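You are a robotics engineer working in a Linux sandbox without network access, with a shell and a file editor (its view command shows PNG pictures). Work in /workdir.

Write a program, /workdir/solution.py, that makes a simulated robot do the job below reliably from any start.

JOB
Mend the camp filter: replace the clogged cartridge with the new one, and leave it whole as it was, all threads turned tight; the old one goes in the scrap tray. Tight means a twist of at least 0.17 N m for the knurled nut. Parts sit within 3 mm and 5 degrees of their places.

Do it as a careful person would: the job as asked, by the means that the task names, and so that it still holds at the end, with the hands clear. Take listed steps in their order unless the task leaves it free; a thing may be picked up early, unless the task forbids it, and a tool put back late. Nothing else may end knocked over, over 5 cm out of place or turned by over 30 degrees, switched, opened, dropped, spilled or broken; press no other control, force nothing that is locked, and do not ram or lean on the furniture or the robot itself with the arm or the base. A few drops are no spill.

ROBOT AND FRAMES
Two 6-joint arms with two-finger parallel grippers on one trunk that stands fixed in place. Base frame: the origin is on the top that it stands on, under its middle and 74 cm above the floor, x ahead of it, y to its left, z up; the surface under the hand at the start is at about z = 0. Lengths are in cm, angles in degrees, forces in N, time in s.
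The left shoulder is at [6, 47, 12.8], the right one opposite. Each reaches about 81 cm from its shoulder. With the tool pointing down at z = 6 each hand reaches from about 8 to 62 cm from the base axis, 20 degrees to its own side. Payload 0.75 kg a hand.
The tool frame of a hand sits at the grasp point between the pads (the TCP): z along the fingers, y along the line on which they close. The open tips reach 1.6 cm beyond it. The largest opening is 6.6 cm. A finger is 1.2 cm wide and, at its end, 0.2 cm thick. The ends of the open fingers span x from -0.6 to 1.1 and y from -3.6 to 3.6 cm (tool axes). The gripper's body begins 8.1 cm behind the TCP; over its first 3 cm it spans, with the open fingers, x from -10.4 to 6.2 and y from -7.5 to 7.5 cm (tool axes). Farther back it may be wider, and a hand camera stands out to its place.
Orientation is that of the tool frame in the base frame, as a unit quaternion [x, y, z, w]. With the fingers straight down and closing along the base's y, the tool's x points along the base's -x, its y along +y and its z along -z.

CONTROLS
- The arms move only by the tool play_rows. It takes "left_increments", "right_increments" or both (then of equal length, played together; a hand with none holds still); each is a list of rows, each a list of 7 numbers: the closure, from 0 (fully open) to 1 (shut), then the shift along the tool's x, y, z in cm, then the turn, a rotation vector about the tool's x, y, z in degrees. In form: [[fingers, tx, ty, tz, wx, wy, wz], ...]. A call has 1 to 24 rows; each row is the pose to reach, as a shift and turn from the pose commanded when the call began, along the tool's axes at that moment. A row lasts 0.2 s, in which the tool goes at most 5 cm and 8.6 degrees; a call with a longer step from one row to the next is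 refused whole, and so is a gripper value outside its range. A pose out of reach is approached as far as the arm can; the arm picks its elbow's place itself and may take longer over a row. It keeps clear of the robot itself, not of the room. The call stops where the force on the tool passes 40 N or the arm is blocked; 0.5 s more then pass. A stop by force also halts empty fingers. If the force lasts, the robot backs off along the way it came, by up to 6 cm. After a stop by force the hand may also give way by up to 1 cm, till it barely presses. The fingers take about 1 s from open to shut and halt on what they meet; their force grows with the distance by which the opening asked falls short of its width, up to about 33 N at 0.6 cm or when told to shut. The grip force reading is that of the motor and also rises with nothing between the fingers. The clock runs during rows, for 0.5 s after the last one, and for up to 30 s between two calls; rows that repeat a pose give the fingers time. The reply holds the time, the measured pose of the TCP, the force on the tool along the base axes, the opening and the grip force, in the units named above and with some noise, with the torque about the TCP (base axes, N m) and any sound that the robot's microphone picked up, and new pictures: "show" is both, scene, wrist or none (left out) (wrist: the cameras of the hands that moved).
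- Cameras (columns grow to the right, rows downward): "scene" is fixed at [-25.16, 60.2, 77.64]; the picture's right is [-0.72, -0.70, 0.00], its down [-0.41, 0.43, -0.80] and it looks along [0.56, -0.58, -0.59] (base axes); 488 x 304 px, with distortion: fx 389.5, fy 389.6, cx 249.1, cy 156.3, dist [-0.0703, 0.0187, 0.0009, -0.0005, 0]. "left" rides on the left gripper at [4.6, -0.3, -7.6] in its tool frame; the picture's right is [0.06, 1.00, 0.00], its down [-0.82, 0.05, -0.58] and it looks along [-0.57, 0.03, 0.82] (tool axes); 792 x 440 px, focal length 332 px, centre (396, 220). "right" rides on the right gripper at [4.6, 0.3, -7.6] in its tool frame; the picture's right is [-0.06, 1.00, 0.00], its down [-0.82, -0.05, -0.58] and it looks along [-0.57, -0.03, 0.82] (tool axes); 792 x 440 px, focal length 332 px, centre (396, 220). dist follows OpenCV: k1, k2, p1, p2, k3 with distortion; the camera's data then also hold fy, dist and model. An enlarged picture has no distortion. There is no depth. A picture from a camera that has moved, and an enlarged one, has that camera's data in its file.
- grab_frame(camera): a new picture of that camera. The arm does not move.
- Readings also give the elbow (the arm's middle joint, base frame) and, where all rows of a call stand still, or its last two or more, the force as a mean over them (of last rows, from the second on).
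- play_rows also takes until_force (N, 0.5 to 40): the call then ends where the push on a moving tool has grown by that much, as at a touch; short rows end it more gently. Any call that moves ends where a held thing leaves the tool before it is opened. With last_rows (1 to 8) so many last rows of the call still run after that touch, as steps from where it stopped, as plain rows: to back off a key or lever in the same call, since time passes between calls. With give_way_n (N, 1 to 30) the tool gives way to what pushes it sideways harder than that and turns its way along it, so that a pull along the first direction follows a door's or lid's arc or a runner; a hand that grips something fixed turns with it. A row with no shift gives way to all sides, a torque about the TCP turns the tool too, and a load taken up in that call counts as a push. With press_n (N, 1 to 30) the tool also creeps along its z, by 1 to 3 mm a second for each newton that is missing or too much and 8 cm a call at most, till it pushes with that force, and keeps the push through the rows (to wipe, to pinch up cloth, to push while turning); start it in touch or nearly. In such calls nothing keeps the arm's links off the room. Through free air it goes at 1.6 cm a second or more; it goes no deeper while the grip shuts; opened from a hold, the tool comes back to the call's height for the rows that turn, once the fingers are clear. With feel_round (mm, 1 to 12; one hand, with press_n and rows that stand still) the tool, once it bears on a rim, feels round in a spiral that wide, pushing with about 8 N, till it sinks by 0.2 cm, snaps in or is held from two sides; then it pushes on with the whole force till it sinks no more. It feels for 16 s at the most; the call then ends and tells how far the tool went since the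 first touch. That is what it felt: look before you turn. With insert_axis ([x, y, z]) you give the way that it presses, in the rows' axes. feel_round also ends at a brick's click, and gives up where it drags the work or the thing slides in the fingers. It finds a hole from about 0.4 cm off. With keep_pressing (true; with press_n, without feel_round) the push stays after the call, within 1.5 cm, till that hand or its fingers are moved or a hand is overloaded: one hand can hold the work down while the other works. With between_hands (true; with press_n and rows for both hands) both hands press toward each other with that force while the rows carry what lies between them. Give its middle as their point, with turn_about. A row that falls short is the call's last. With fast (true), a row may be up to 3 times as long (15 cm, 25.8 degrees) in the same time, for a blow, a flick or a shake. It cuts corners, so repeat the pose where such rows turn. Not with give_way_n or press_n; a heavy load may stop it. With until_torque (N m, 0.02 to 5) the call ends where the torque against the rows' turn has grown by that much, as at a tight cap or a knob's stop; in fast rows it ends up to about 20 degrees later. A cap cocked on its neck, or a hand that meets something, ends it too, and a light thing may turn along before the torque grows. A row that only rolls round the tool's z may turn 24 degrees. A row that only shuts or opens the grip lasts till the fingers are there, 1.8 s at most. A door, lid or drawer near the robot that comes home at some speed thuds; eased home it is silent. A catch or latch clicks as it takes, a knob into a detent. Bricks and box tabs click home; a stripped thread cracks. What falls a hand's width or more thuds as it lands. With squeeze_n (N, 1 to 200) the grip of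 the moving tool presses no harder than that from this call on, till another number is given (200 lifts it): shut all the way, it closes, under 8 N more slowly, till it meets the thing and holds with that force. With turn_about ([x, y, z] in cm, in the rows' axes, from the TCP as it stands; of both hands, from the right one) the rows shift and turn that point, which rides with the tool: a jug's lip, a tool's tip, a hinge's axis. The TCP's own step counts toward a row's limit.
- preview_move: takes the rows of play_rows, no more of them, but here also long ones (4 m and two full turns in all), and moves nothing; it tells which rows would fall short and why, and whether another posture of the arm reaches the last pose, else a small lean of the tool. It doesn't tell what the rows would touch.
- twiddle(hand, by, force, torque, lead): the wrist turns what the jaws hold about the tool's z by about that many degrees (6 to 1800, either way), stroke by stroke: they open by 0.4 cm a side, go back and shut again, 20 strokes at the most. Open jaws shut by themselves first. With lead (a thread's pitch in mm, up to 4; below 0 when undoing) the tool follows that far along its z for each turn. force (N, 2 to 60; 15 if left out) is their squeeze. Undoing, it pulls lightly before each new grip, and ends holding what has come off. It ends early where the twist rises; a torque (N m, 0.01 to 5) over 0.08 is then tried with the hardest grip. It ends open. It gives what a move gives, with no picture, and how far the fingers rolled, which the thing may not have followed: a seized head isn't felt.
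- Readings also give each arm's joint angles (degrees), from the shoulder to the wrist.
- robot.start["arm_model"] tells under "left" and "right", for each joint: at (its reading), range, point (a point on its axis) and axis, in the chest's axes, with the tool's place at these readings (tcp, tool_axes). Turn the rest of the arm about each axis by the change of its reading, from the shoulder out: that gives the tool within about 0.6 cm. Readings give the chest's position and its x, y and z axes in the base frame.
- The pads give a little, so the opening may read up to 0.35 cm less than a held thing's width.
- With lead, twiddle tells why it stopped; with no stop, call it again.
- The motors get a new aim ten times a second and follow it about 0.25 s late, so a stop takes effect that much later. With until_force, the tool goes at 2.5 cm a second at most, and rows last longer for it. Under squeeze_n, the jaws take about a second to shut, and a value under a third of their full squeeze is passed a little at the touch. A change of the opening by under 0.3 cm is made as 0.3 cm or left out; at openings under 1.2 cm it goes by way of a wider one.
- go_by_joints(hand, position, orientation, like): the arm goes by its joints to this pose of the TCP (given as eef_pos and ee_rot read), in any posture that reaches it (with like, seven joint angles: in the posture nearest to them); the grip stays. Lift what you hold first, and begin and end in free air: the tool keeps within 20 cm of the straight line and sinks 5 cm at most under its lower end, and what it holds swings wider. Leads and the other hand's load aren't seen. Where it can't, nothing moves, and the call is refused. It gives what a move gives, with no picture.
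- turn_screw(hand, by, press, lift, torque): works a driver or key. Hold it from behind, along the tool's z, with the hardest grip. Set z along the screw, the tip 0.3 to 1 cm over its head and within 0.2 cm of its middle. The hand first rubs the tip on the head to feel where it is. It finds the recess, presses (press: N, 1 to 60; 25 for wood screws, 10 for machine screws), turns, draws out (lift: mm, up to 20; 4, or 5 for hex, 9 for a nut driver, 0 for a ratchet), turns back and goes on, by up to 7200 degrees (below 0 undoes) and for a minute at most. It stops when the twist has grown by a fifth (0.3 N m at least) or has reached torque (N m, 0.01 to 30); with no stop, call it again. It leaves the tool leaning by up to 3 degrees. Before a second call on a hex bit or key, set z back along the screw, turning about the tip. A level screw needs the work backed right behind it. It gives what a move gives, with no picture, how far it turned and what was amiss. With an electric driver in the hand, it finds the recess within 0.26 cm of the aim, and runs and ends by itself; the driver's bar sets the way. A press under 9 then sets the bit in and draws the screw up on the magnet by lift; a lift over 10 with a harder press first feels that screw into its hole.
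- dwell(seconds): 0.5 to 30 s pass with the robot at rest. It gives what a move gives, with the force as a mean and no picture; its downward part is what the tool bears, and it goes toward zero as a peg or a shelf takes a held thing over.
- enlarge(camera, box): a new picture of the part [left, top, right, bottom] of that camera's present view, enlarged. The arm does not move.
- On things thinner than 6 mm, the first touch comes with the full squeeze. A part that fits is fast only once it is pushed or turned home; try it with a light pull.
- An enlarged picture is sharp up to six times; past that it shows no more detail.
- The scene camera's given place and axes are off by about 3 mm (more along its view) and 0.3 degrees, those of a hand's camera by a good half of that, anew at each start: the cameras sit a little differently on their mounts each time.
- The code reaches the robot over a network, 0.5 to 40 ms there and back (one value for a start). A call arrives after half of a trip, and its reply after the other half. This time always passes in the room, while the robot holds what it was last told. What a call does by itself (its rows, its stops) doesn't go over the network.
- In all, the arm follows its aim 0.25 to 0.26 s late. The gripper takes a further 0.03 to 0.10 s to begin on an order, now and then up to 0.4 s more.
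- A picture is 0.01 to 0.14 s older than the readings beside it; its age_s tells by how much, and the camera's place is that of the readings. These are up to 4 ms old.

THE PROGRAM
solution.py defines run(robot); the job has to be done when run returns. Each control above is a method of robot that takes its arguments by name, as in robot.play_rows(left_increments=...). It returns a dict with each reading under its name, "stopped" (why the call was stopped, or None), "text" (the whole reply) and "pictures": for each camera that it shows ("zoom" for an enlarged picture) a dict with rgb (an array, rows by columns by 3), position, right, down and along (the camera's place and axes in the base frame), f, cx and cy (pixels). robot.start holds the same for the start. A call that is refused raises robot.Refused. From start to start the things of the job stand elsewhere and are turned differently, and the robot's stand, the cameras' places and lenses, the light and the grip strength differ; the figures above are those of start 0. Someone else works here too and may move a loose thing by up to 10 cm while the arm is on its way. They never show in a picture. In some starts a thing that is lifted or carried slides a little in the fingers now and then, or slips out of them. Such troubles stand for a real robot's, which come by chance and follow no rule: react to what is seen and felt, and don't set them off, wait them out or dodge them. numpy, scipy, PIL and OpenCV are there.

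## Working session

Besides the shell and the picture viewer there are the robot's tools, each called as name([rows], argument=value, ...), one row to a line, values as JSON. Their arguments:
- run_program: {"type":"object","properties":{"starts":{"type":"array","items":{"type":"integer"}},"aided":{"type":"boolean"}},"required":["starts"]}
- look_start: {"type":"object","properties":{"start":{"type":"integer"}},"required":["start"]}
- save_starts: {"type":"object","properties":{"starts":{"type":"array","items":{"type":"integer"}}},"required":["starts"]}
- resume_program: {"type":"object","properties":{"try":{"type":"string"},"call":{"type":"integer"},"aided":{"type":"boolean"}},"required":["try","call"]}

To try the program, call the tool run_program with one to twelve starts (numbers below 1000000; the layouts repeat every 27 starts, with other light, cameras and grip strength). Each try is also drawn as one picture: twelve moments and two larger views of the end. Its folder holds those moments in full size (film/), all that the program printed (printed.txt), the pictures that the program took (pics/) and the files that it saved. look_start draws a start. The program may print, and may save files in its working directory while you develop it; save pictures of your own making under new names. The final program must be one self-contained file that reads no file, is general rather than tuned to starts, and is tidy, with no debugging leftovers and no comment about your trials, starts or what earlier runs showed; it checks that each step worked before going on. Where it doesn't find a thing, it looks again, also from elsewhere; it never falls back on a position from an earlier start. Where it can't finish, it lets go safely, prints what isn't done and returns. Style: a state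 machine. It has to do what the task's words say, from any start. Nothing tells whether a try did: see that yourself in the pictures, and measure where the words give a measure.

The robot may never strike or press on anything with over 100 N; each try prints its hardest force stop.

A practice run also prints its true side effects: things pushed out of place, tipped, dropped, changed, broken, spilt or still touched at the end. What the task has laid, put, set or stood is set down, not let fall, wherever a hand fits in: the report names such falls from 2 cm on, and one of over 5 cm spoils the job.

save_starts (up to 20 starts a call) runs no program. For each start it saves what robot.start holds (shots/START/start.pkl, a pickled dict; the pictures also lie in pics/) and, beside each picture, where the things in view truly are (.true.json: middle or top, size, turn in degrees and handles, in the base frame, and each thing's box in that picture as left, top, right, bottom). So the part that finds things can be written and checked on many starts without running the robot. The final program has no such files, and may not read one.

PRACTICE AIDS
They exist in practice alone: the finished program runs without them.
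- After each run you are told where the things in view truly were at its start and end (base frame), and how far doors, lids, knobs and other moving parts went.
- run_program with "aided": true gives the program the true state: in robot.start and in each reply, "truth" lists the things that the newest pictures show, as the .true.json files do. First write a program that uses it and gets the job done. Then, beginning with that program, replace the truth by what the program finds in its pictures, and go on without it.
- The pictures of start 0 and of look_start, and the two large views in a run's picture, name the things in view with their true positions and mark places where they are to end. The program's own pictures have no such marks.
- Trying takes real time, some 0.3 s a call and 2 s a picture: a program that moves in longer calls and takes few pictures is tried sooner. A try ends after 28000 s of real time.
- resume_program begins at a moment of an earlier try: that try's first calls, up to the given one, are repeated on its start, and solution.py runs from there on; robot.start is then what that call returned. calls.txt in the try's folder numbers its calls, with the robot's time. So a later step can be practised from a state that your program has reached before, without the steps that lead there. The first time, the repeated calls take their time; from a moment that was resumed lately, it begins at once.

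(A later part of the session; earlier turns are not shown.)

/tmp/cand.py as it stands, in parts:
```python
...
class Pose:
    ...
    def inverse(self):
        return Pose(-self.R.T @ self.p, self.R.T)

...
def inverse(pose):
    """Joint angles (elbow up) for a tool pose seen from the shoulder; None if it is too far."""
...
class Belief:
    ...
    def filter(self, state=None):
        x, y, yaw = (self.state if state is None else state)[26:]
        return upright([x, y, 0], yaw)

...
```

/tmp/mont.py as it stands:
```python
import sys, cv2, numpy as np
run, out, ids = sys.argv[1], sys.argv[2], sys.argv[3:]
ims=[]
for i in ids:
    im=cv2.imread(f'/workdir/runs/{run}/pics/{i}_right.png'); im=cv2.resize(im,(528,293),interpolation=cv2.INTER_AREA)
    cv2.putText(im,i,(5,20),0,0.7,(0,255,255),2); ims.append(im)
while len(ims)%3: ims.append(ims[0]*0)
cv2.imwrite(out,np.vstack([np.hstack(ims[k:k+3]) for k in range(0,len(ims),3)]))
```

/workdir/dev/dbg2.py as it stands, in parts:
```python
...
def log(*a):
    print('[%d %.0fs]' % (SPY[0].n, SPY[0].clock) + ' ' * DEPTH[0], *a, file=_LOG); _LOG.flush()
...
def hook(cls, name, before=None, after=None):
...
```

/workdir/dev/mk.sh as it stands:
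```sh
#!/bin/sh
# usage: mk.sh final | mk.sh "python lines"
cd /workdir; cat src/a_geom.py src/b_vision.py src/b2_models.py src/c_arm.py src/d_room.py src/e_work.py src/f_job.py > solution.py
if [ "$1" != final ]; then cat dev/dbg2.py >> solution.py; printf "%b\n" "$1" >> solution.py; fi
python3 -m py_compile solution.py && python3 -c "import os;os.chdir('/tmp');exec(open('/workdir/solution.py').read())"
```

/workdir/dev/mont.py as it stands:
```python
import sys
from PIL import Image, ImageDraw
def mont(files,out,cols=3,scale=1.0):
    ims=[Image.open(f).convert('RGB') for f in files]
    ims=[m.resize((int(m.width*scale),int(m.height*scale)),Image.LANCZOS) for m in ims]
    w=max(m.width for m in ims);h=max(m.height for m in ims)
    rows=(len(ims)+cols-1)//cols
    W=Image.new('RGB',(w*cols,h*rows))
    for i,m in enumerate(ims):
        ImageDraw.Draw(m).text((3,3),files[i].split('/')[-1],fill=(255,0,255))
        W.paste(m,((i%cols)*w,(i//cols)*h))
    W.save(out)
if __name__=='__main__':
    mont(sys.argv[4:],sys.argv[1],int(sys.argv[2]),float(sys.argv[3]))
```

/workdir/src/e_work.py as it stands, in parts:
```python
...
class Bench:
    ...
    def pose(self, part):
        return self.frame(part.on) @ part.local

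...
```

run_program(starts=[320,332,333,334,335,336,337,338,339,340,341,342])

```text
start 320: the program ran to its end; ended at 1167 s after 915 calls; force stops 0; side effects: none; picture: runs/051_start320/film.png
truly, at the start (base frame, cm): new cartridge middle [23.3, -17.7, 4.3], turned -155.0 degrees; carbon block middle [27.0, 0.0, 13.2], turned -90.0 degrees; strainer disc middle [27.0, 0.0, 14.5], turned -90.0 degrees; filter dome middle [27.0, 0.0, 10.0], turned -90.0 degrees; yoke bar middle [27.0, 0.0, 17.5], turned -90.0 degrees; knurled nut middle [27.0, 5.2, 18.8], turned -90.0 degrees; knurled nut middle [27.0, -5.2, 18.8], turned -90.0 degrees; clogged cartridge middle [27.0, 0.0, 8.1], turned -90.0 degrees; scrap top [28.0, 27.0, 0.4], turned -90.0 degrees; filter base middle [27.0, 0.0, 9.4], turned -90.0 degrees; scrap tray middle [28.0, 27.0, 1.3], turned -90.0 degrees; filter leaflet middle [56.1, 29.8, 13.3], turned -83.0 degrees
truly, at the end (base frame, cm): new cartridge middle [27.5, 0.1, 8.1], turned -121.0 degrees; seal ring middle [27.4, 0.1, 11.2], turned -91.0 degrees; carbon block middle [27.5, 0.1, 13.2], turned -91.0 degrees; strainer disc middle [27.5, 0.0, 14.5], turned -91.0 degrees; filter dome middle [27.4, 0.0, 10.0], turned -91.0 degrees; yoke bar middle [27.4, 0.1, 17.5], turned -91.0 degrees; knurled nut middle [27.6, 5.3, 18.9], turned 140.0 degrees; knurled nut middle [27.4, -5.1, 18.8], turned 21.0 degrees; clogged cartridge middle [28.1, 26.9, 4.7], turned -14.0 degrees; scrap tray middle [28.0, 27.0, 1.3], turned -90.0 degrees; filter leaflet middle [56.1, 29.8, 13.3], turned -83.0 degrees
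Setback: the right arm was stopped: stopped in row 4 (right hand): the held thing left the tool; the commanded pose is now the measured one

start 332: the program ran to its end; ended at 1030 s after 793 calls; force stops 0; side effects: none; picture: runs/051_start332/film.png
truly, at the start (base frame, cm): new cartridge middle [31.0, -28.6, 4.3], turned -55.0 degrees; carbon block middle [32.0, -10.0, 13.2], turned -90.0 degrees; strainer disc middle [32.0, -10.0, 14.5], turned -90.0 degrees; filter dome middle [32.0, -10.0, 10.0], turned -90.0 degrees; yoke bar middle [32.0, -10.0, 17.5], turned -90.0 degrees; knurled nut middle [32.0, -4.8, 18.8], turned -90.0 degrees; knurled nut middle [32.0, -15.2, 18.8], turned -90.0 degrees; clogged cartridge middle [32.0, -10.0, 8.1], turned -90.0 degrees; scrap top [33.0, 17.0, 0.4], turned -90.0 degrees; filter base middle [32.0, -10.0, 9.4], turned -90.0 degrees; filter leaflet middle [53.9, 24.2, 13.3], turned -96.0 degrees; scrap tray middle [33.0, 17.0, 1.3], turned -90.0 degrees
truly, at the end (base frame, cm): new cartridge middle [31.0, -9.5, 8.1], turned -41.0 degrees; seal ring middle [31.0, -9.5, 11.2], turned -93.0 degrees; carbon block middle [30.9, -9.5, 13.2], turned -93.0 degrees; strainer disc middle [31.0, -9.5, 14.5], turned -93.0 degrees; filter dome middle [31.0, -9.6, 10.0], turned -94.0 degrees; yoke bar middle [31.0, -9.6, 17.5], turned -93.0 degrees; knurled nut middle [31.3, -4.4, 18.9], turned -174.0 degrees; knurled nut middle [30.7, -14.8, 18.8], turned 66.0 degrees; clogged cartridge middle [33.1, 17.2, 4.7], turned -83.0 degrees; scrap top [33.0, 17.0, 0.4], turned -90.0 degrees; filter leaflet middle [53.9, 24.2, 13.3], turned -96.0 degrees; scrap tray middle [33.0, 17.0, 1.3], turned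 -90.0 degrees

start 333: the program ran to its end; ended at 1005 s after 788 calls; force stops 0; side effects: none; picture: runs/051_start333/film.png
truly, at the start (base frame, cm): new cartridge middle [13.2, -23.1, 4.3], turned -78.0 degrees; carbon block middle [22.0, -5.0, 13.2], turned -90.0 degrees; strainer disc middle [22.0, -5.0, 14.5], turned -90.0 degrees; filter dome middle [22.0, -5.0, 10.0], turned -90.0 degrees; yoke bar middle [22.0, -5.0, 17.5], turned -90.0 degrees; knurled nut middle [22.0, 0.2, 18.8], turned -90.0 degrees; knurled nut middle [22.0, -10.2, 18.8], turned -90.0 degrees; clogged cartridge middle [22.0, -5.0, 8.1], turned -90.0 degrees; scrap top [23.0, 22.0, 0.4], turned -90.0 degrees; filter base middle [22.0, -5.0, 9.4], turned -90.0 degrees; filter leaflet middle [41.9, 27.9, 13.3], turned -93.0 degrees; scrap tray middle [23.0, 22.0, 1.3], turned -90.0 degrees
truly, at the end (base frame, cm): new cartridge middle [22.0, -5.0, 8.1], turned -117.0 degrees; seal ring middle [22.0, -5.0, 11.2], turned -90.0 degrees; carbon block middle [21.9, -5.0, 13.2], turned -91.0 degrees; strainer disc middle [21.9, -5.1, 14.5], turned -91.0 degrees; filter dome middle [22.0, -5.1, 10.0], turned -93.0 degrees; yoke bar middle [22.1, -5.0, 17.5], turned -90.0 degrees; knurled nut middle [22.1, 0.1, 18.9], turned 141.0 degrees; knurled nut middle [22.0, -10.3, 18.8], turned 77.0 degrees; clogged cartridge middle [23.0, 22.2, 4.7], turned -108.0 degrees; scrap top [23.0, 22.0, 0.4], turned -90.0 degrees; filter leaflet middle [41.9, 27.9, 13.3], turned -93.0 degrees; scrap tray middle [23.0, 22.0, 1.3], turned -90.0 degrees

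start 334: the program ran to its end; ended at 1167 s after 891 calls; force stops 1, the hardest at 40 N; side effects: none; picture: runs/051_start334/film.png
truly, at the start (base frame, cm): new cartridge middle [26.5, -32.8, 4.3], turned 64.0 degrees; carbon block middle [37.0, -5.0, 13.2], turned -90.0 degrees; strainer disc middle [37.0, -5.0, 14.5], turned -90.0 degrees; filter dome middle [37.0, -5.0, 10.0], turned -90.0 degrees; yoke bar middle [37.0, -5.0, 17.5], turned -90.0 degrees; knurled nut middle [37.0, 0.2, 18.8], turned -90.0 degrees; knurled nut middle [37.0, -10.2, 18.8], turned -90.0 degrees; clogged cartridge middle [37.0, -5.0, 8.1], turned -90.0 degrees; scrap top [38.0, 22.0, 0.4], turned -90.0 degrees; filter base middle [37.0, -5.0, 9.4], turned -90.0 degrees; scrap tray middle [38.0, 22.0, 1.3], turned -90.0 degrees
truly, at the end (base frame, cm): new cartridge middle [37.6, -5.2, 8.1], turned 84.0 degrees; carbon block middle [37.7, -5.2, 13.2], turned -92.0 degrees; strainer disc middle [37.7, -5.2, 14.5], turned -95.0 degrees; filter dome middle [37.5, -5.2, 10.0], turned -98.0 degrees; yoke bar middle [37.6, -5.2, 17.5], turned -91.0 degrees; knurled nut middle [37.7, 0.0, 18.9], turned 172.0 degrees; knurled nut middle [37.5, -10.4, 18.8], turned 12.0 degrees; clogged cartridge middle [37.6, 22.1, 4.7], turned -53.0 degrees; scrap top [38.0, 22.0, 0.4], turned -90.0 degrees; scrap tray middle [38.0, 22.0, 1.3], turned -90.0 degrees
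Setback: the right arm was stopped: stopped in row 4 (right hand): the force on the tool passed its limit at 40 N (the readings are from after the stop); the commanded pose is now the measured one

start 335: the program ran to its end; ended at 1068 s after 827 calls; force stops 0; side effects: none; picture: runs/051_start335/film.png
truly, at the start (base frame, cm): new cartridge middle [14.2, -32.4, 4.3], turned -56.0 degrees; carbon block middle [22.0, -5.0, 13.2], turned -90.0 degrees; strainer disc middle [22.0, -5.0, 14.5], turned -90.0 degrees; filter dome middle [22.0, -5.0, 10.0], turned -90.0 degrees; yoke bar middle [22.0, -5.0, 17.5], turned -90.0 degrees; knurled nut middle [22.0, 0.2, 18.8], turned -90.0 degrees; knurled nut middle [22.0, -10.2, 18.8], turned -90.0 degrees; clogged cartridge middle [22.0, -5.0, 8.1], turned -90.0 degrees; scrap top [23.0, 22.0, 0.4], turned -90.0 degrees; filter base middle [22.0, -5.0, 9.4], turned -90.0 degrees; scrap tray middle [23.0, 22.0, 1.3], turned -90.0 degrees; filter leaflet middle [48.7, 14.3, 13.3], turned -81.0 degrees
truly, at the end (base frame, cm): new cartridge middle [22.0, -4.9, 8.1], turned -25.0 degrees; seal ring middle [22.1, -5.0, 11.2], turned -92.0 degrees; carbon block middle [22.0, -5.0, 13.2], turned -92.0 degrees; strainer disc middle [22.0, -4.9, 14.5], turned -93.0 degrees; filter dome middle [22.0, -5.0, 10.0], turned -93.0 degrees; yoke bar middle [22.0, -4.9, 17.5], turned -92.0 degrees; knurled nut middle [22.2, 0.3, 18.9], turned 166.0 degrees; knurled nut middle [21.7, -10.1, 18.8], turned 75.0 degrees; clogged cartridge middle [23.0, 22.3, 4.7], turned -34.0 degrees; scrap top [23.0, 22.0, 0.4], turned -90.0 degrees; scrap tray middle [23.0, 22.0, 1.3], turned -90.0 degrees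; filter leaflet middle [48.7, 14.3, 13.3], turned -81.0 degrees

start 336: the program ran to its end; ended at 1215 s after 938 calls; force stops 2, the hardest at 40 N; side effects: none; picture: runs/051_start336/film.png
truly, at the start (base frame, cm): new cartridge middle [37.7, -22.7, 4.3], turned 168.0 degrees; carbon block middle [37.0, -5.0, 13.2], turned -90.0 degrees; strainer disc middle [37.0, -5.0, 14.5], turned -90.0 degrees; filter dome middle [37.0, -5.0, 10.0], turned -90.0 degrees; yoke bar middle [37.0, -5.0, 17.5], turned -90.0 degrees; knurled nut middle [37.0, 0.2, 18.8], turned -90.0 degrees; knurled nut middle [37.0, -10.2, 18.8], turned -90.0 degrees; clogged cartridge middle [37.0, -5.0, 8.1], turned -90.0 degrees; scrap top [38.0, 22.0, 0.4], turned -90.0 degrees; filter base middle [37.0, -5.0, 9.4], turned -90.0 degrees; scrap tray middle [38.0, 22.0, 1.3], turned -90.0 degrees
truly, at the end (base frame, cm): new cartridge middle [36.7, -5.1, 8.1], turned -86.0 degrees; carbon block middle [36.7, -5.1, 13.2], turned -90.0 degrees; strainer disc middle [36.7, -5.1, 14.5], turned -91.0 degrees; filter dome middle [36.7, -5.2, 10.0], turned -91.0 degrees; yoke bar middle [36.7, -5.1, 17.5], turned -90.0 degrees; knurled nut middle [36.7, 0.0, 18.9], turned -82.0 degrees; knurled nut middle [36.7, -10.4, 18.8], turned 43.0 degrees; clogged cartridge middle [37.6, 21.9, 4.7], turned -28.0 degrees; scrap top [38.0, 22.0, 0.4], turned -90.0 degrees; scrap tray middle [38.0, 22.0, 1.3], turned -90.0 degrees
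Setback: the right arm was stopped: stopped in row 1 (right hand): the force on the tool passed its limit at 40 N (the readings are from after the stop); the commanded pose is now the measured one
Setback: turning the far nut was stopped: stopped in row 9 (right hand): the force on the tool passed its limit at 40 N (the readings are from after the stop); the commanded pose is now the measured one

start 337: the program ran to its end; ended at 1131 s after 863 calls; force stops 0; side effects: none; picture: runs/051_start337/film.png
truly, at the start (base frame, cm): new cartridge middle [43.2, -30.3, 4.3], turned 156.0 degrees; seal ring middle [37.0, -5.0, 11.2], turned -90.0 degrees; carbon block middle [37.0, -5.0, 13.2], turned -90.0 degrees; strainer disc middle [37.0, -5.0, 14.5], turned -90.0 degrees; filter dome middle [37.0, -5.0, 10.0], turned -90.0 degrees; yoke bar middle [37.0, -5.0, 17.5], turned -90.0 degrees; knurled nut middle [37.0, 0.2, 18.8], turned -90.0 degrees; knurled nut middle [37.0, -10.2, 18.8], turned -90.0 degrees; clogged cartridge middle [37.0, -5.0, 8.1], turned -90.0 degrees; scrap top [38.0, 22.0, 0.4], turned -90.0 degrees; filter base middle [37.0, -5.0, 9.4], turned -90.0 degrees; scrap tray middle [38.0, 22.0, 1.3], turned -90.0 degrees; filter leaflet middle [56.3, 9.8, 13.3], turned -94.0 degrees
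truly, at the end (base frame, cm): new cartridge middle [37.6, -5.1, 8.1], turned -173.0 degrees; carbon block middle [37.6, -5.0, 13.2], turned -91.0 degrees; strainer disc middle [37.6, -5.0, 14.5], turned -91.0 degrees; filter dome middle [37.5, -5.1, 10.0], turned -91.0 degrees; yoke bar middle [37.6, -5.0, 17.5], turned -91.0 degrees; knurled nut middle [37.6, 0.1, 18.9], turned 170.0 degrees; knurled nut middle [37.5, -10.3, 18.8], turned 64.0 degrees; clogged cartridge middle [37.5, 22.2, 4.7], turned -52.0 degrees; scrap top [38.0, 22.0, 0.4], turned -90.0 degrees; scrap tray middle [38.0, 22.0, 1.3], turned -90.0 degrees

start 338: the program ran to its end; ended at 1017 s after 786 calls; force stops 0; side effects: none; picture: runs/051_start338/film.png
truly, at the start (base frame, cm): new cartridge middle [31.7, -35.2, 4.3], turned 155.0 degrees; carbon block middle [37.0, -15.0, 13.2], turned -90.0 degrees; strainer disc middle [37.0, -15.0, 14.5], turned -90.0 degrees; filter dome middle [37.0, -15.0, 10.0], turned -90.0 degrees; yoke bar middle [37.0, -15.0, 17.5], turned -90.0 degrees; knurled nut middle [37.0, -9.8, 18.8], turned -90.0 degrees; knurled nut middle [37.0, -20.2, 18.8], turned -90.0 degrees; clogged cartridge middle [37.0, -15.0, 8.1], turned -90.0 degrees; scrap top [38.0, 12.0, 0.4], turned -90.0 degrees; filter base middle [37.0, -15.0, 9.4], turned -90.0 degrees
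truly, at the end (base frame, cm): new cartridge middle [36.3, -15.0, 8.1], turned -174.0 degrees; seal ring middle [36.2, -15.1, 11.2], turned -88.0 degrees; carbon block middle [36.3, -15.1, 13.2], turned -88.0 degrees; strainer disc middle [36.3, -15.0, 14.5], turned -88.0 degrees; filter dome middle [36.3, -15.0, 10.0], turned -89.0 degrees; yoke bar middle [36.4, -14.9, 17.5], turned -88.0 degrees; knurled nut middle [36.1, -9.8, 18.9], turned 161.0 degrees; knurled nut middle [36.5, -20.2, 18.8], turned 64.0 degrees; clogged cartridge middle [38.2, 12.1, 4.7], turned -98.0 degrees; scrap top [38.0, 12.0, 0.4], turned -90.0 degrees; filter base middle [36.3, -15.0, 9.4], turned -88.0 degrees

start 339: the program ran to its end; ended at 975 s after 787 calls; force stops 0; side effects: wf base was pushed out of place; picture: runs/051_start339/film.png
truly, at the start (base frame, cm): new cartridge middle [20.8, -19.5, 4.3], turned 64.0 degrees; seal ring middle [32.0, 5.0, 11.2], turned -90.0 degrees; carbon block middle [32.0, 5.0, 13.2], turned -90.0 degrees; strainer disc middle [32.0, 5.0, 14.5], turned -90.0 degrees; filter dome middle [32.0, 5.0, 10.0], turned -90.0 degrees; yoke bar middle [32.0, 5.0, 17.5], turned -90.0 degrees; knurled nut middle [32.0, 10.2, 18.8], turned -90.0 degrees; knurled nut middle [32.0, -0.2, 18.8], turned -90.0 degrees; clogged cartridge middle [32.0, 5.0, 8.1], turned -90.0 degrees; scrap top [33.0, 32.0, 0.4], turned -90.0 degrees; scrap tray middle [33.0, 32.0, 1.3], turned -90.0 degrees; filter base middle [32.0, 5.0, 9.4], turned -90.0 degrees; filter leaflet middle [55.3, 36.2, 13.3], turned -89.0 degrees
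truly, at the end (base frame, cm): new cartridge middle [32.3, -11.6, 8.1], turned 54.0 degrees; carbon block middle [32.3, -11.7, 13.2], turned -94.0 degrees; strainer disc middle [32.3, -11.7, 14.5], turned -93.0 degrees; filter dome middle [45.7, -49.5, 7.0], turned -149.0 degrees; yoke bar middle [42.1, -30.4, 0.5], turned -155.0 degrees; knurled nut middle [26.8, -31.6, 0.9], turned -68.0 degrees; knurled nut middle [15.5, -6.2, 0.9], turned -30.0 degrees; clogged cartridge middle [32.7, 32.2, 4.7], turned -46.0 degrees; scrap top [33.0, 32.0, 0.4], turned -90.0 degrees; scrap tray middle [33.0, 32.0, 1.3], turned -90.0 degrees; filter leaflet middle [55.3, 36.2, 13.3], turned -89.0 degrees
Setback: the dome did not go all the way down
Setback: the dome did not go all the way down
Setback: the dome did not go all the way down
Setback: the dome did not go all the way down
Not done: the dome is not on the filter
Not done: the yoke is not on the filter
Not done: the near nut is not on the filter
Not done: the far nut is not on the filter
Not done: the filter is not back where it stood

start 340: the program ran to its end; ended at 1075 s after 815 calls; force stops 0; side effects: none; picture: runs/051_start340/film.png
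truly, at the start (base frame, cm): new cartridge middle [9.1, -29.6, 4.3], turned 118.0 degrees; carbon block middle [27.0, -15.0, 13.2], turned -90.0 degrees; strainer disc middle [27.0, -15.0, 14.5], turned -90.0 degrees; filter dome middle [27.0, -15.0, 10.0], turned -90.0 degrees; yoke bar middle [27.0, -15.0, 17.5], turned -90.0 degrees; knurled nut middle [27.0, -9.8, 18.8], turned -90.0 degrees; knurled nut middle [27.0, -20.2, 18.8], turned -90.0 degrees; clogged cartridge middle [27.0, -15.0, 8.1], turned -90.0 degrees; scrap top [28.0, 12.0, 0.4], turned -90.0 degrees; filter base middle [27.0, -15.0, 9.4], turned -90.0 degrees
truly, at the end (base frame, cm): new cartridge middle [27.1, -15.0, 8.1], turned 108.0 degrees; carbon block middle [27.1, -15.0, 13.2], turned -93.0 degrees; strainer disc middle [27.1, -15.0, 14.5], turned -94.0 degrees; filter dome middle [27.1, -15.0, 10.0], turned -93.0 degrees; yoke bar middle [27.1, -14.9, 17.5], turned -93.0 degrees; knurled nut middle [27.3, -9.7, 18.9], turned -172.0 degrees; knurled nut middle [26.8, -20.1, 18.8], turned 51.0 degrees; clogged cartridge middle [28.2, 12.2, 4.7], turned -177.0 degrees; scrap top [28.0, 12.0, 0.4], turned -90.0 degrees; filter base middle [27.1, -14.9, 9.4], turned -93.0 degrees

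start 341: the program ran to its end; ended at 1041 s after 824 calls; force stops 0; side effects: none; picture: runs/051_start341/film.png
truly, at the start (base frame, cm): new cartridge middle [41.3, -28.6, 4.3], turned -126.0 degrees; carbon block middle [37.0, -10.0, 13.2], turned -90.0 degrees; strainer disc middle [37.0, -10.0, 14.5], turned -90.0 degrees; filter dome middle [37.0, -10.0, 10.0], turned -90.0 degrees; yoke bar middle [37.0, -10.0, 17.5], turned -90.0 degrees; knurled nut middle [37.0, -4.8, 18.8], turned -90.0 degrees; knurled nut middle [37.0, -15.2, 18.8], turned -90.0 degrees; clogged cartridge middle [37.0, -10.0, 8.1], turned -90.0 degrees; scrap top [38.0, 17.0, 0.4], turned -90.0 degrees; filter base middle [37.0, -10.0, 9.4], turned -90.0 degrees; scrap tray middle [38.0, 17.0, 1.3], turned -90.0 degrees
truly, at the end (base frame, cm): new cartridge middle [37.3, -10.3, 8.1], turned -97.0 degrees; seal ring middle [37.3, -10.4, 11.2], turned -90.0 degrees; carbon block middle [37.3, -10.4, 13.2], turned -92.0 degrees; strainer disc middle [37.3, -10.4, 14.5], turned -92.0 degrees; filter dome middle [37.3, -10.4, 10.0], turned -91.0 degrees; yoke bar middle [37.2, -10.2, 17.5], turned -91.0 degrees; knurled nut middle [37.4, -5.1, 18.9], turned 142.0 degrees; knurled nut middle [37.2, -15.5, 18.8], turned 66.0 degrees; clogged cartridge middle [38.1, 17.3, 4.7], turned -46.0 degrees; scrap top [38.0, 17.0, 0.4], turned -90.0 degrees; scrap tray middle [38.0, 17.0, 1.3], turned -90.0 degrees

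start 342: the program ran to its end; ended at 678 s after 535 calls; force stops 0; side effects: wf base was pushed out of place; picture: runs/051_start342/film.png
truly, at the start (base frame, cm): new cartridge middle [17.1, -7.7, 4.3], turned -5.0 degrees; carbon block middle [27.0, 0.0, 13.2], turned -90.0 degrees; strainer disc middle [27.0, 0.0, 14.5], turned -90.0 degrees; filter dome middle [27.0, 0.0, 10.0], turned -90.0 degrees; yoke bar middle [27.0, 0.0, 17.5], turned -90.0 degrees; knurled nut middle [27.0, 5.2, 18.8], turned -90.0 degrees; knurled nut middle [27.0, -5.2, 18.8], turned -90.0 degrees; clogged cartridge middle [27.0, 0.0, 8.1], turned -90.0 degrees; scrap top [28.0, 27.0, 0.4], turned -90.0 degrees; filter base middle [27.0, 0.0, 9.4], turned -90.0 degrees; scrap tray middle [28.0, 27.0, 1.3], turned -90.0 degrees; filter leaflet middle [55.8, 16.3, 13.3], turned -95.0 degrees
truly, at the end (base frame, cm): new cartridge middle [48.4, -37.8, 4.3], turned -1.0 degrees; seal ring middle [27.2, -8.8, 11.2], turned -95.0 degrees; carbon block middle [27.1, -8.8, 13.2], turned -97.0 degrees; strainer disc middle [23.6, -29.3, 0.5], turned -121.0 degrees; filter dome middle [40.9, -54.3, 7.0], turned -158.0 degrees; yoke bar middle [31.4, -37.4, 0.5], turned -160.0 degrees; knurled nut middle [39.3, -25.6, 0.9], turned -53.0 degrees; knurled nut middle [10.5, -17.4, 0.9], turned 10.0 degrees; clogged cartridge middle [27.2, -8.8, 8.1], turned -95.0 degrees; scrap top [28.0, 27.0, 0.4], turned -90.0 degrees; scrap tray middle [28.0, 27.0, 1.3], turned -90.0 degrees
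Setback: the seal ring is not under the hand
Setback: the clogged cartridge is nowhere to be seen
Setback: the clogged cartridge is nowhere to be seen
Setback: the clogged cartridge is nowhere to be seen
Not done: the clogged cartridge is not in the scrap tray
Not done: the new cartridge is not on the filter
Not done: the seal ring is not on the filter
Not done: the carbon block is not on the filter
Not done: the dome is not on the filter
Not done: the yoke is not on the filter
Not done: the near nut is not on the filter
Not done: the far nut is not on the filter
Not done: the filter is not back where it stood
```

View /workdir/runs/051_start339/film.png

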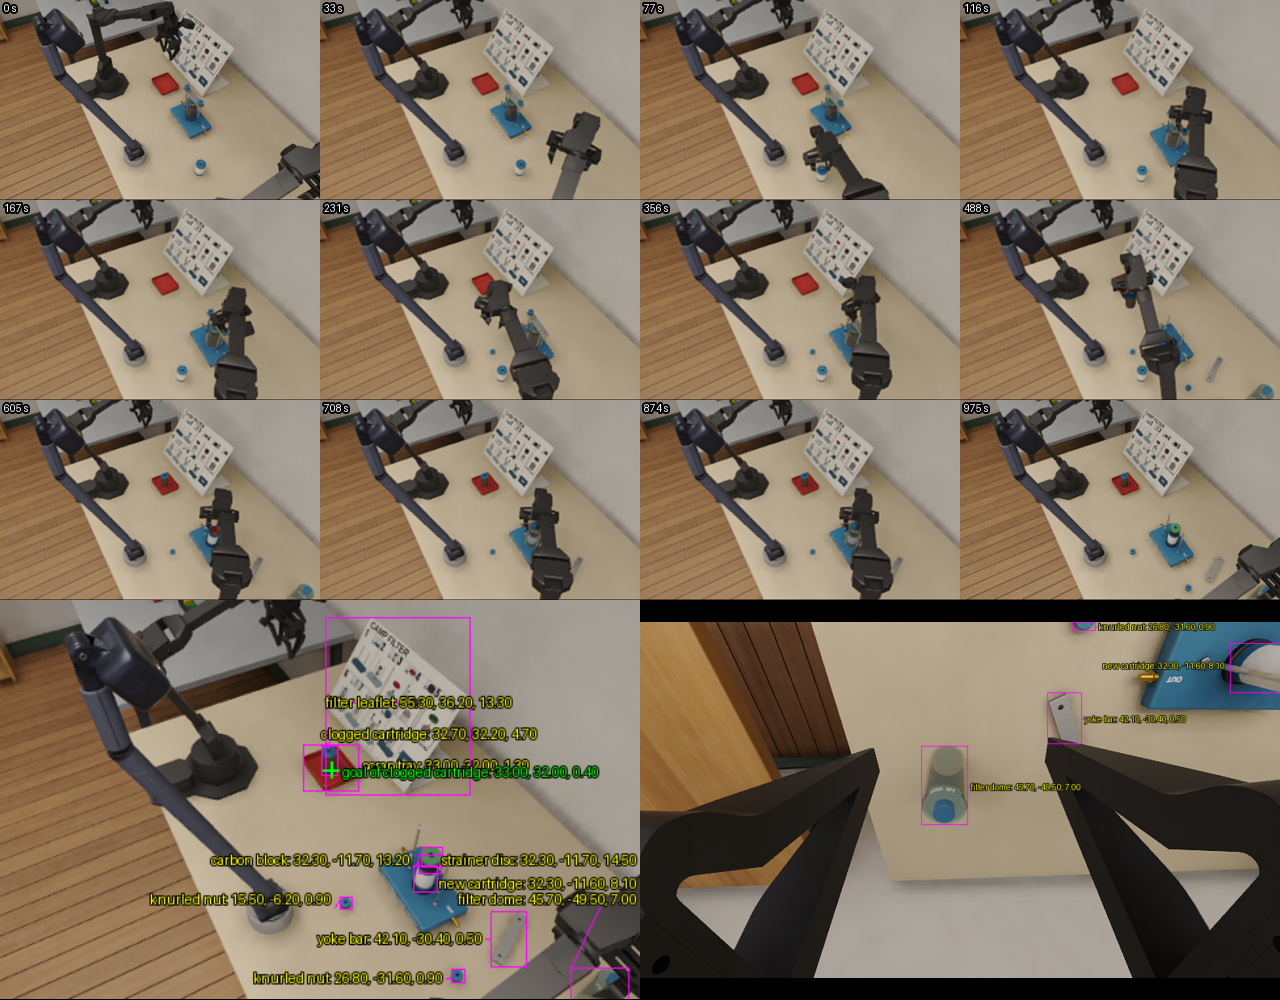

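```bash
cd /workdir; for s in 339 342 336; do echo "== $s"; ls runs/051_start$s/pics/*.png | xargs -n1 basename | tr '\n' ' ' | sed 's/_right.png//g; s/_left.png/L/g' | cut -c1-1100; echo; done; df -h /workdir | tail -1
```

```text
== 339
000L 000 000_scene.png 008L 010L 012L 015L 017L 019L 022L 024L 027L 029L 033 035 037 040 042 044 047 049 052 054 058 063 065 070 076 085 088 093 096 111 115 119 121 123 125 128 136 144 154 162 171 179 187 201 208 214 217 225 237 245 252 261 269 276 291 298 304 306 310 314 322 328 332 337 341 348 354 356 360 365 372 378 380 384 388 396 402 404 408 413 420 424L 426L 430L 433L 437L 442L 446L 453L 458 462 464 468 470 474 476 486 490 493 497 499 503 505 509 511 527 530 533 539 541 545 547 550 552 560 563 566 571 575 579 581 584 586 594 601 614 621 624 628 632 635 638 639_zoom.png 641 646 649 653 655 658 660 668 678 690 697 700 703 707 710 712 713_zoom.png 716 720 723 727 729 733 735 742 753 766 773 776 779 783 785 787 788_zoom.png 790 794 799 803 805 809 811 816 824 836 844 

== 342
000L 000 000_scene.png 010L 012L 014L 017L 019L 021L 024L 026L 029L 031L 035 037 039 042 044 046 049 051 054 056 060 065 067 072 078 085 089 094 096 101 106 113 118 123 125 138 143 146 148 151 153 155 164 173 182 192 199 211 219 230 237 243 246 254 263 272 280 290 297 307 319 326 332 334 338 342 349 356 360 364 369 375 380 382 386 392 402 407 420 424 429 432 434 436 439 441 443 445 447 449 451 453 455 458 460 462 464 476 480 485 488 490 492 494 497 499 501 503 505 507 509 511 514 516 518 520 532 536 541 544 546 548 550 552 554 556 558 560 563 565 567 570 572 574 576 

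== 336
000L 000 000_scene.png 008L 010L 012L 015L 017L 019L 022L 024L 027L 029L 033 035 037 040 042 044 047 049 051 054 058 063 065 070 077 086 089 095 097 109 114 117 119 122 124 126 136 145 153 162 172 181 190 202 210 215 218 226 234 243 251 259 267 274 287 295 300 302 306 311 319 325 329 333 337 344 349 351 355 361 368 373 375 381 385 391 398 400 404 408 415 420L 422L 426L 428L 432L 437L 441L 448L 452 456 458 462 464 469 471 482 485 488 492 494 499 501 505 507 523 526 529 534 536 540 542 545 547 556 559 562 567 570 574 576 579 581 590 598 601 605 609 611 615 617 621 625 628 630 632 649 652 657 661 663 668 670 673 675 678 694 698 700 704 706 709 711 715 732 735 738 747 750 752 755 770 773 776 784 787 789 794 804 809 824 827 835 841 850 857 865 875 879 887 894 905 911 922 934 937 966 969 983 987 989 998 

/dev/vda        252G   13G   69G  16% /
```

```bash
cd /workdir && python3 /tmp/mont.py 051_start339 /workdir/pics/m339.png 579 584 586 594 601 614 660 668 678
python3 /tmp/mont.py 051_start342 /workdir/pics/m342.png 360 364 369 375 380 382 386 392 402 407 420 424 429 432 434
```

```text
(no output)
```

View /workdir/pics/m339.png

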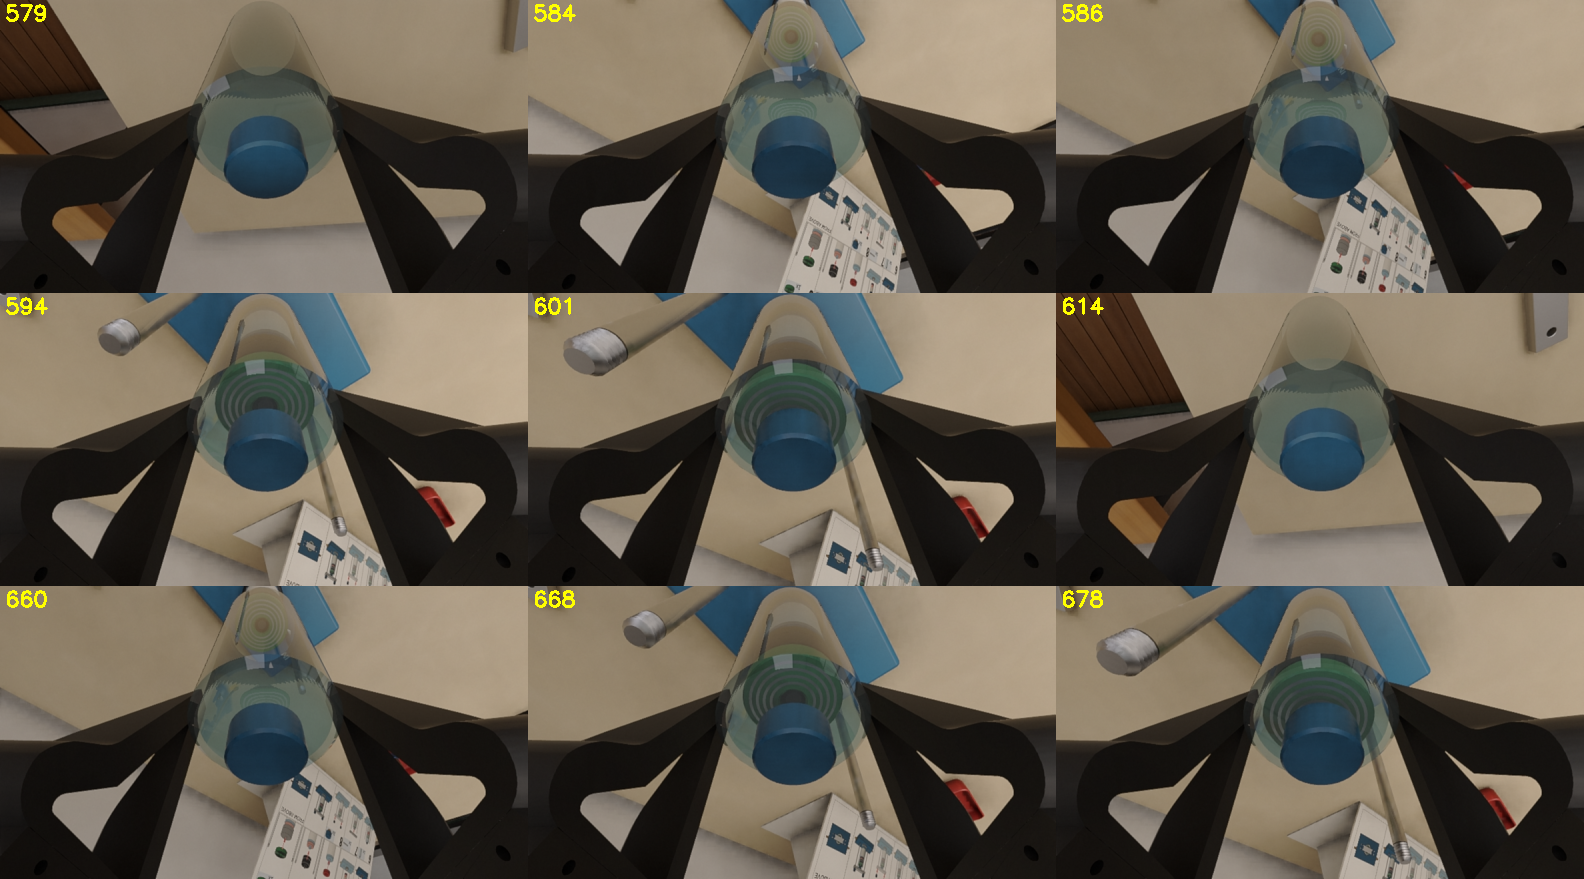

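View /workdir/pics/m342.png

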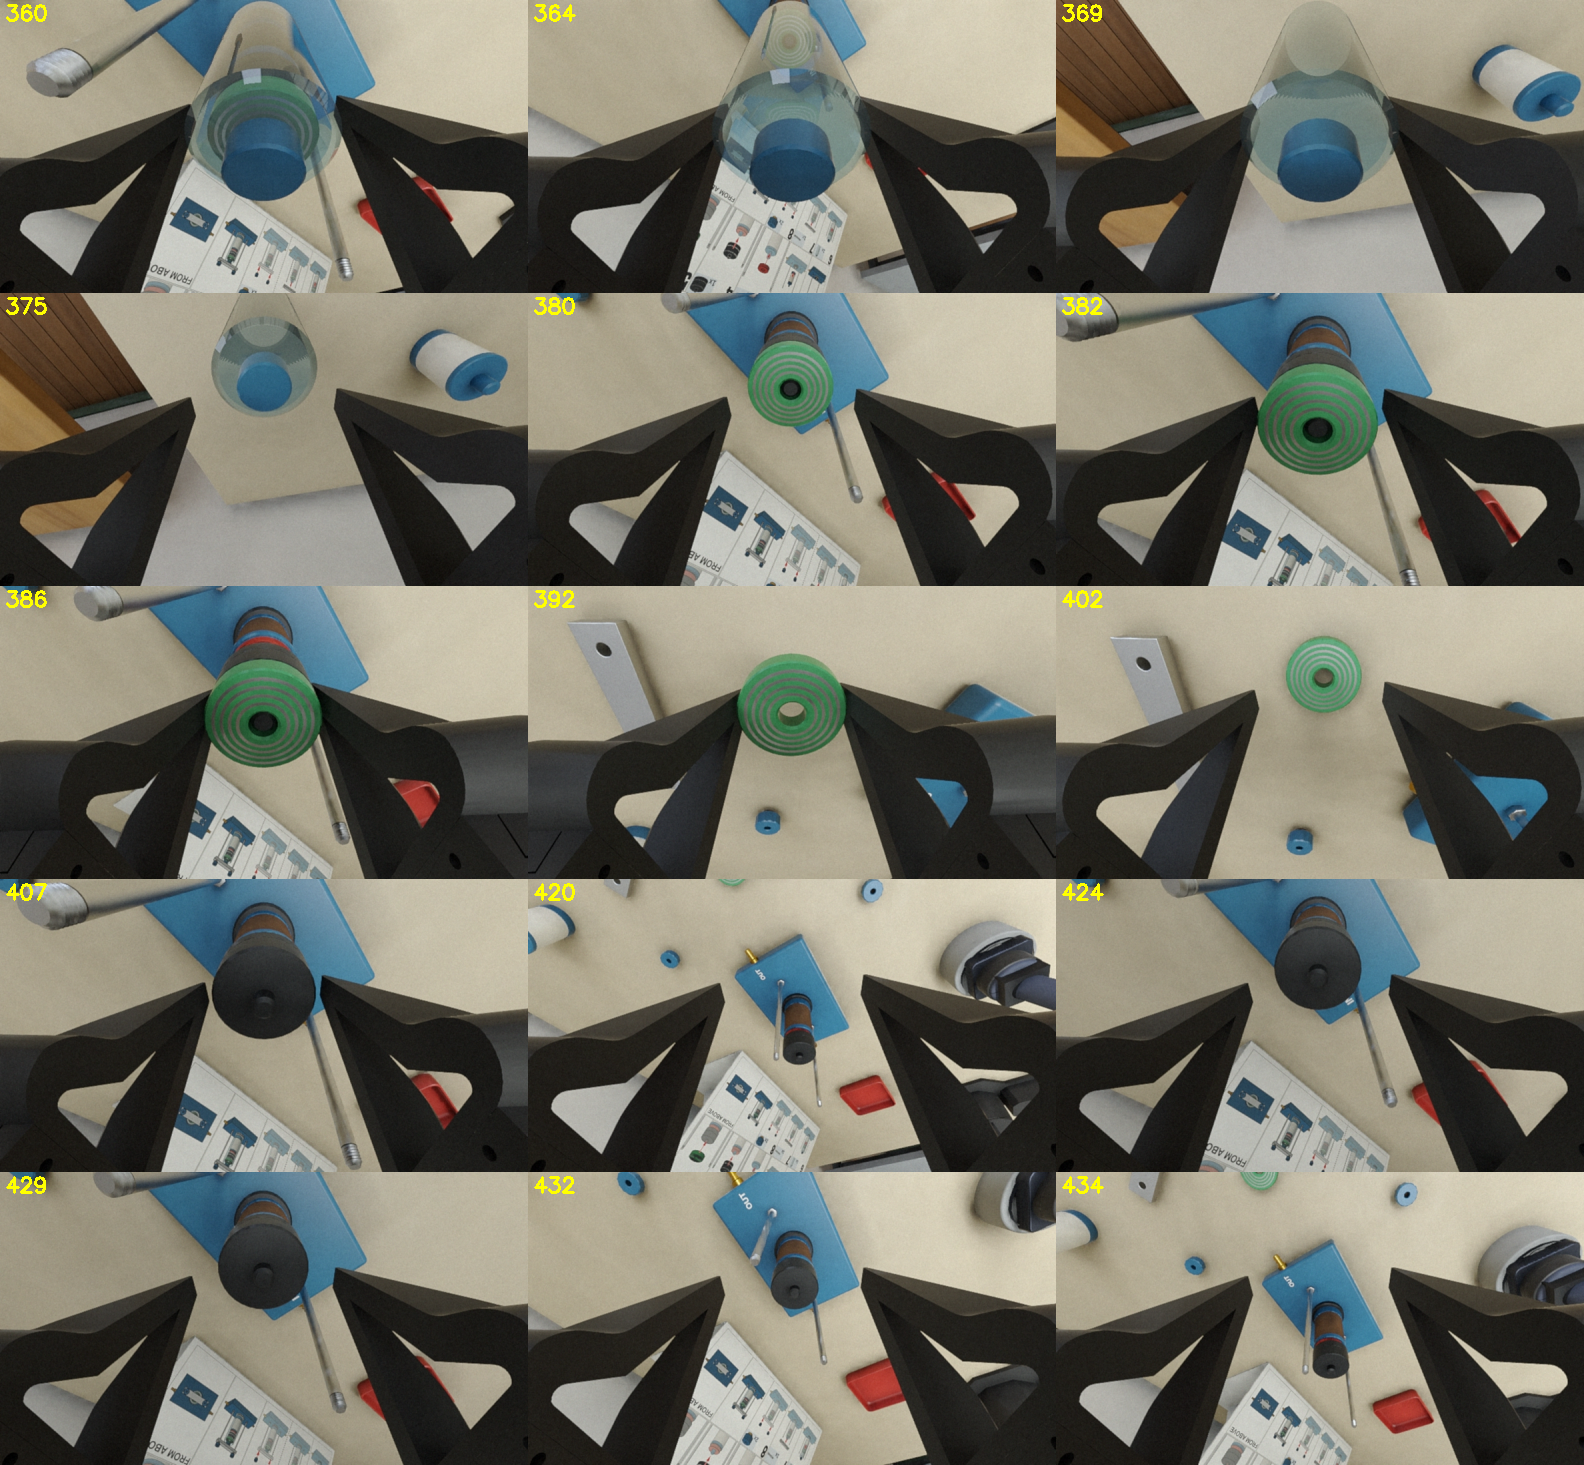

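```bash
cd /workdir && cat >> dev/dbg2.py <<'EOF'
hook(Job, 'sits', after=lambda j, r, part: r or log('sits', part.name, r, (j.belief.filter().inverse() @ j.pose(part)).p - part.seat))
EOF
dev/mk.sh "" && echo ok
```

```text
ok
```

run_program(starts=[339,336,334], aided=true)

```text
start 339: the program ran to its end; ended at 1201 s after 940 calls; force stops 0; side effects: none; picture: runs/052_start339/film.png
truly, at the start (base frame, cm): new cartridge middle [20.8, -19.5, 4.3], turned 64.0 degrees; seal ring middle [32.0, 5.0, 11.2], turned -90.0 degrees; carbon block middle [32.0, 5.0, 13.2], turned -90.0 degrees; strainer disc middle [32.0, 5.0, 14.5], turned -90.0 degrees; filter dome middle [32.0, 5.0, 10.0], turned -90.0 degrees; yoke bar middle [32.0, 5.0, 17.5], turned -90.0 degrees; knurled nut middle [32.0, 10.2, 18.8], turned -90.0 degrees; knurled nut middle [32.0, -0.2, 18.8], turned -90.0 degrees; clogged cartridge middle [32.0, 5.0, 8.1], turned -90.0 degrees; scrap top [33.0, 32.0, 0.4], turned -90.0 degrees; scrap tray middle [33.0, 32.0, 1.3], turned -90.0 degrees; filter base middle [32.0, 5.0, 9.4], turned -90.0 degrees; filter leaflet middle [55.3, 36.2, 13.3], turned -89.0 degrees
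truly, at the end (base frame, cm): new cartridge middle [33.1, 4.8, 8.1], turned 58.0 degrees; carbon block middle [33.2, 4.8, 13.2], turned -72.0 degrees; strainer disc middle [33.2, 4.8, 14.5], turned -71.0 degrees; filter dome middle [33.2, 4.7, 10.0], turned -92.0 degrees; yoke bar middle [33.1, 4.9, 17.5], turned -91.0 degrees; knurled nut middle [33.2, 10.0, 18.9], turned -175.0 degrees; knurled nut middle [33.0, -0.4, 18.8], turned 79.0 degrees; clogged cartridge middle [32.7, 32.2, 4.7], turned -46.0 degrees; scrap top [33.0, 32.0, 0.4], turned -90.0 degrees; scrap tray middle [33.0, 32.0, 1.3], turned -90.0 degrees; filter leaflet middle [55.3, 36.2, 13.3], turned -89.0 degrees
Setback: the dome did not go all the way down
calls 940 clock 1200.5

start 336: the program ran to its end; ended at 1090 s after 856 calls; force stops 0; side effects: none; picture: runs/052_start336/film.png
truly, at the start (base frame, cm): new cartridge middle [37.7, -22.7, 4.3], turned 168.0 degrees; carbon block middle [37.0, -5.0, 13.2], turned -90.0 degrees; strainer disc middle [37.0, -5.0, 14.5], turned -90.0 degrees; filter dome middle [37.0, -5.0, 10.0], turned -90.0 degrees; yoke bar middle [37.0, -5.0, 17.5], turned -90.0 degrees; knurled nut middle [37.0, 0.2, 18.8], turned -90.0 degrees; knurled nut middle [37.0, -10.2, 18.8], turned -90.0 degrees; clogged cartridge middle [37.0, -5.0, 8.1], turned -90.0 degrees; scrap top [38.0, 22.0, 0.4], turned -90.0 degrees; filter base middle [37.0, -5.0, 9.4], turned -90.0 degrees; scrap tray middle [38.0, 22.0, 1.3], turned -90.0 degrees
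truly, at the end (base frame, cm): new cartridge middle [37.3, -5.2, 8.1], turned -175.0 degrees; carbon block middle [37.2, -5.2, 13.2], turned -90.0 degrees; strainer disc middle [37.3, -5.2, 14.5], turned -90.0 degrees; filter dome middle [37.2, -5.2, 10.0], turned -93.0 degrees; yoke bar middle [37.3, -5.2, 17.5], turned -90.0 degrees; knurled nut middle [37.3, 0.0, 18.9], turned 164.0 degrees; knurled nut middle [37.3, -10.4, 18.8], turned 14.0 degrees; clogged cartridge middle [37.7, 22.0, 4.7], turned -27.0 degrees; scrap top [38.0, 22.0, 0.4], turned -90.0 degrees; scrap tray middle [38.0, 22.0, 1.3], turned -90.0 degrees
calls 856 clock 1089.9

start 334: the program ran to its end; ended at 1142 s after 868 calls; force stops 0; side effects: none; picture: runs/052_start334/film.png
truly, at the start (base frame, cm): new cartridge middle [26.5, -32.8, 4.3], turned 64.0 degrees; carbon block middle [37.0, -5.0, 13.2], turned -90.0 degrees; strainer disc middle [37.0, -5.0, 14.5], turned -90.0 degrees; filter dome middle [37.0, -5.0, 10.0], turned -90.0 degrees; yoke bar middle [37.0, -5.0, 17.5], turned -90.0 degrees; knurled nut middle [37.0, 0.2, 18.8], turned -90.0 degrees; knurled nut middle [37.0, -10.2, 18.8], turned -90.0 degrees; clogged cartridge middle [37.0, -5.0, 8.1], turned -90.0 degrees; scrap top [38.0, 22.0, 0.4], turned -90.0 degrees; filter base middle [37.0, -5.0, 9.4], turned -90.0 degrees; scrap tray middle [38.0, 22.0, 1.3], turned -90.0 degrees
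truly, at the end (base frame, cm): new cartridge middle [37.4, -4.9, 8.1], turned 85.0 degrees; carbon block middle [37.4, -4.9, 13.2], turned -91.0 degrees; strainer disc middle [37.4, -4.9, 14.5], turned -91.0 degrees; filter dome middle [37.4, -5.0, 10.0], turned -91.0 degrees; yoke bar middle [37.4, -5.0, 17.5], turned -90.0 degrees; knurled nut middle [37.5, 0.2, 18.9], turned 152.0 degrees; knurled nut middle [37.4, -10.2, 18.8], turned 71.0 degrees; clogged cartridge middle [37.7, 22.0, 4.7], turned -53.0 degrees; scrap top [38.0, 22.0, 0.4], turned -90.0 degrees; scrap tray middle [38.0, 22.0, 1.3], turned -90.0 degrees
calls 868 clock 1142.2
```

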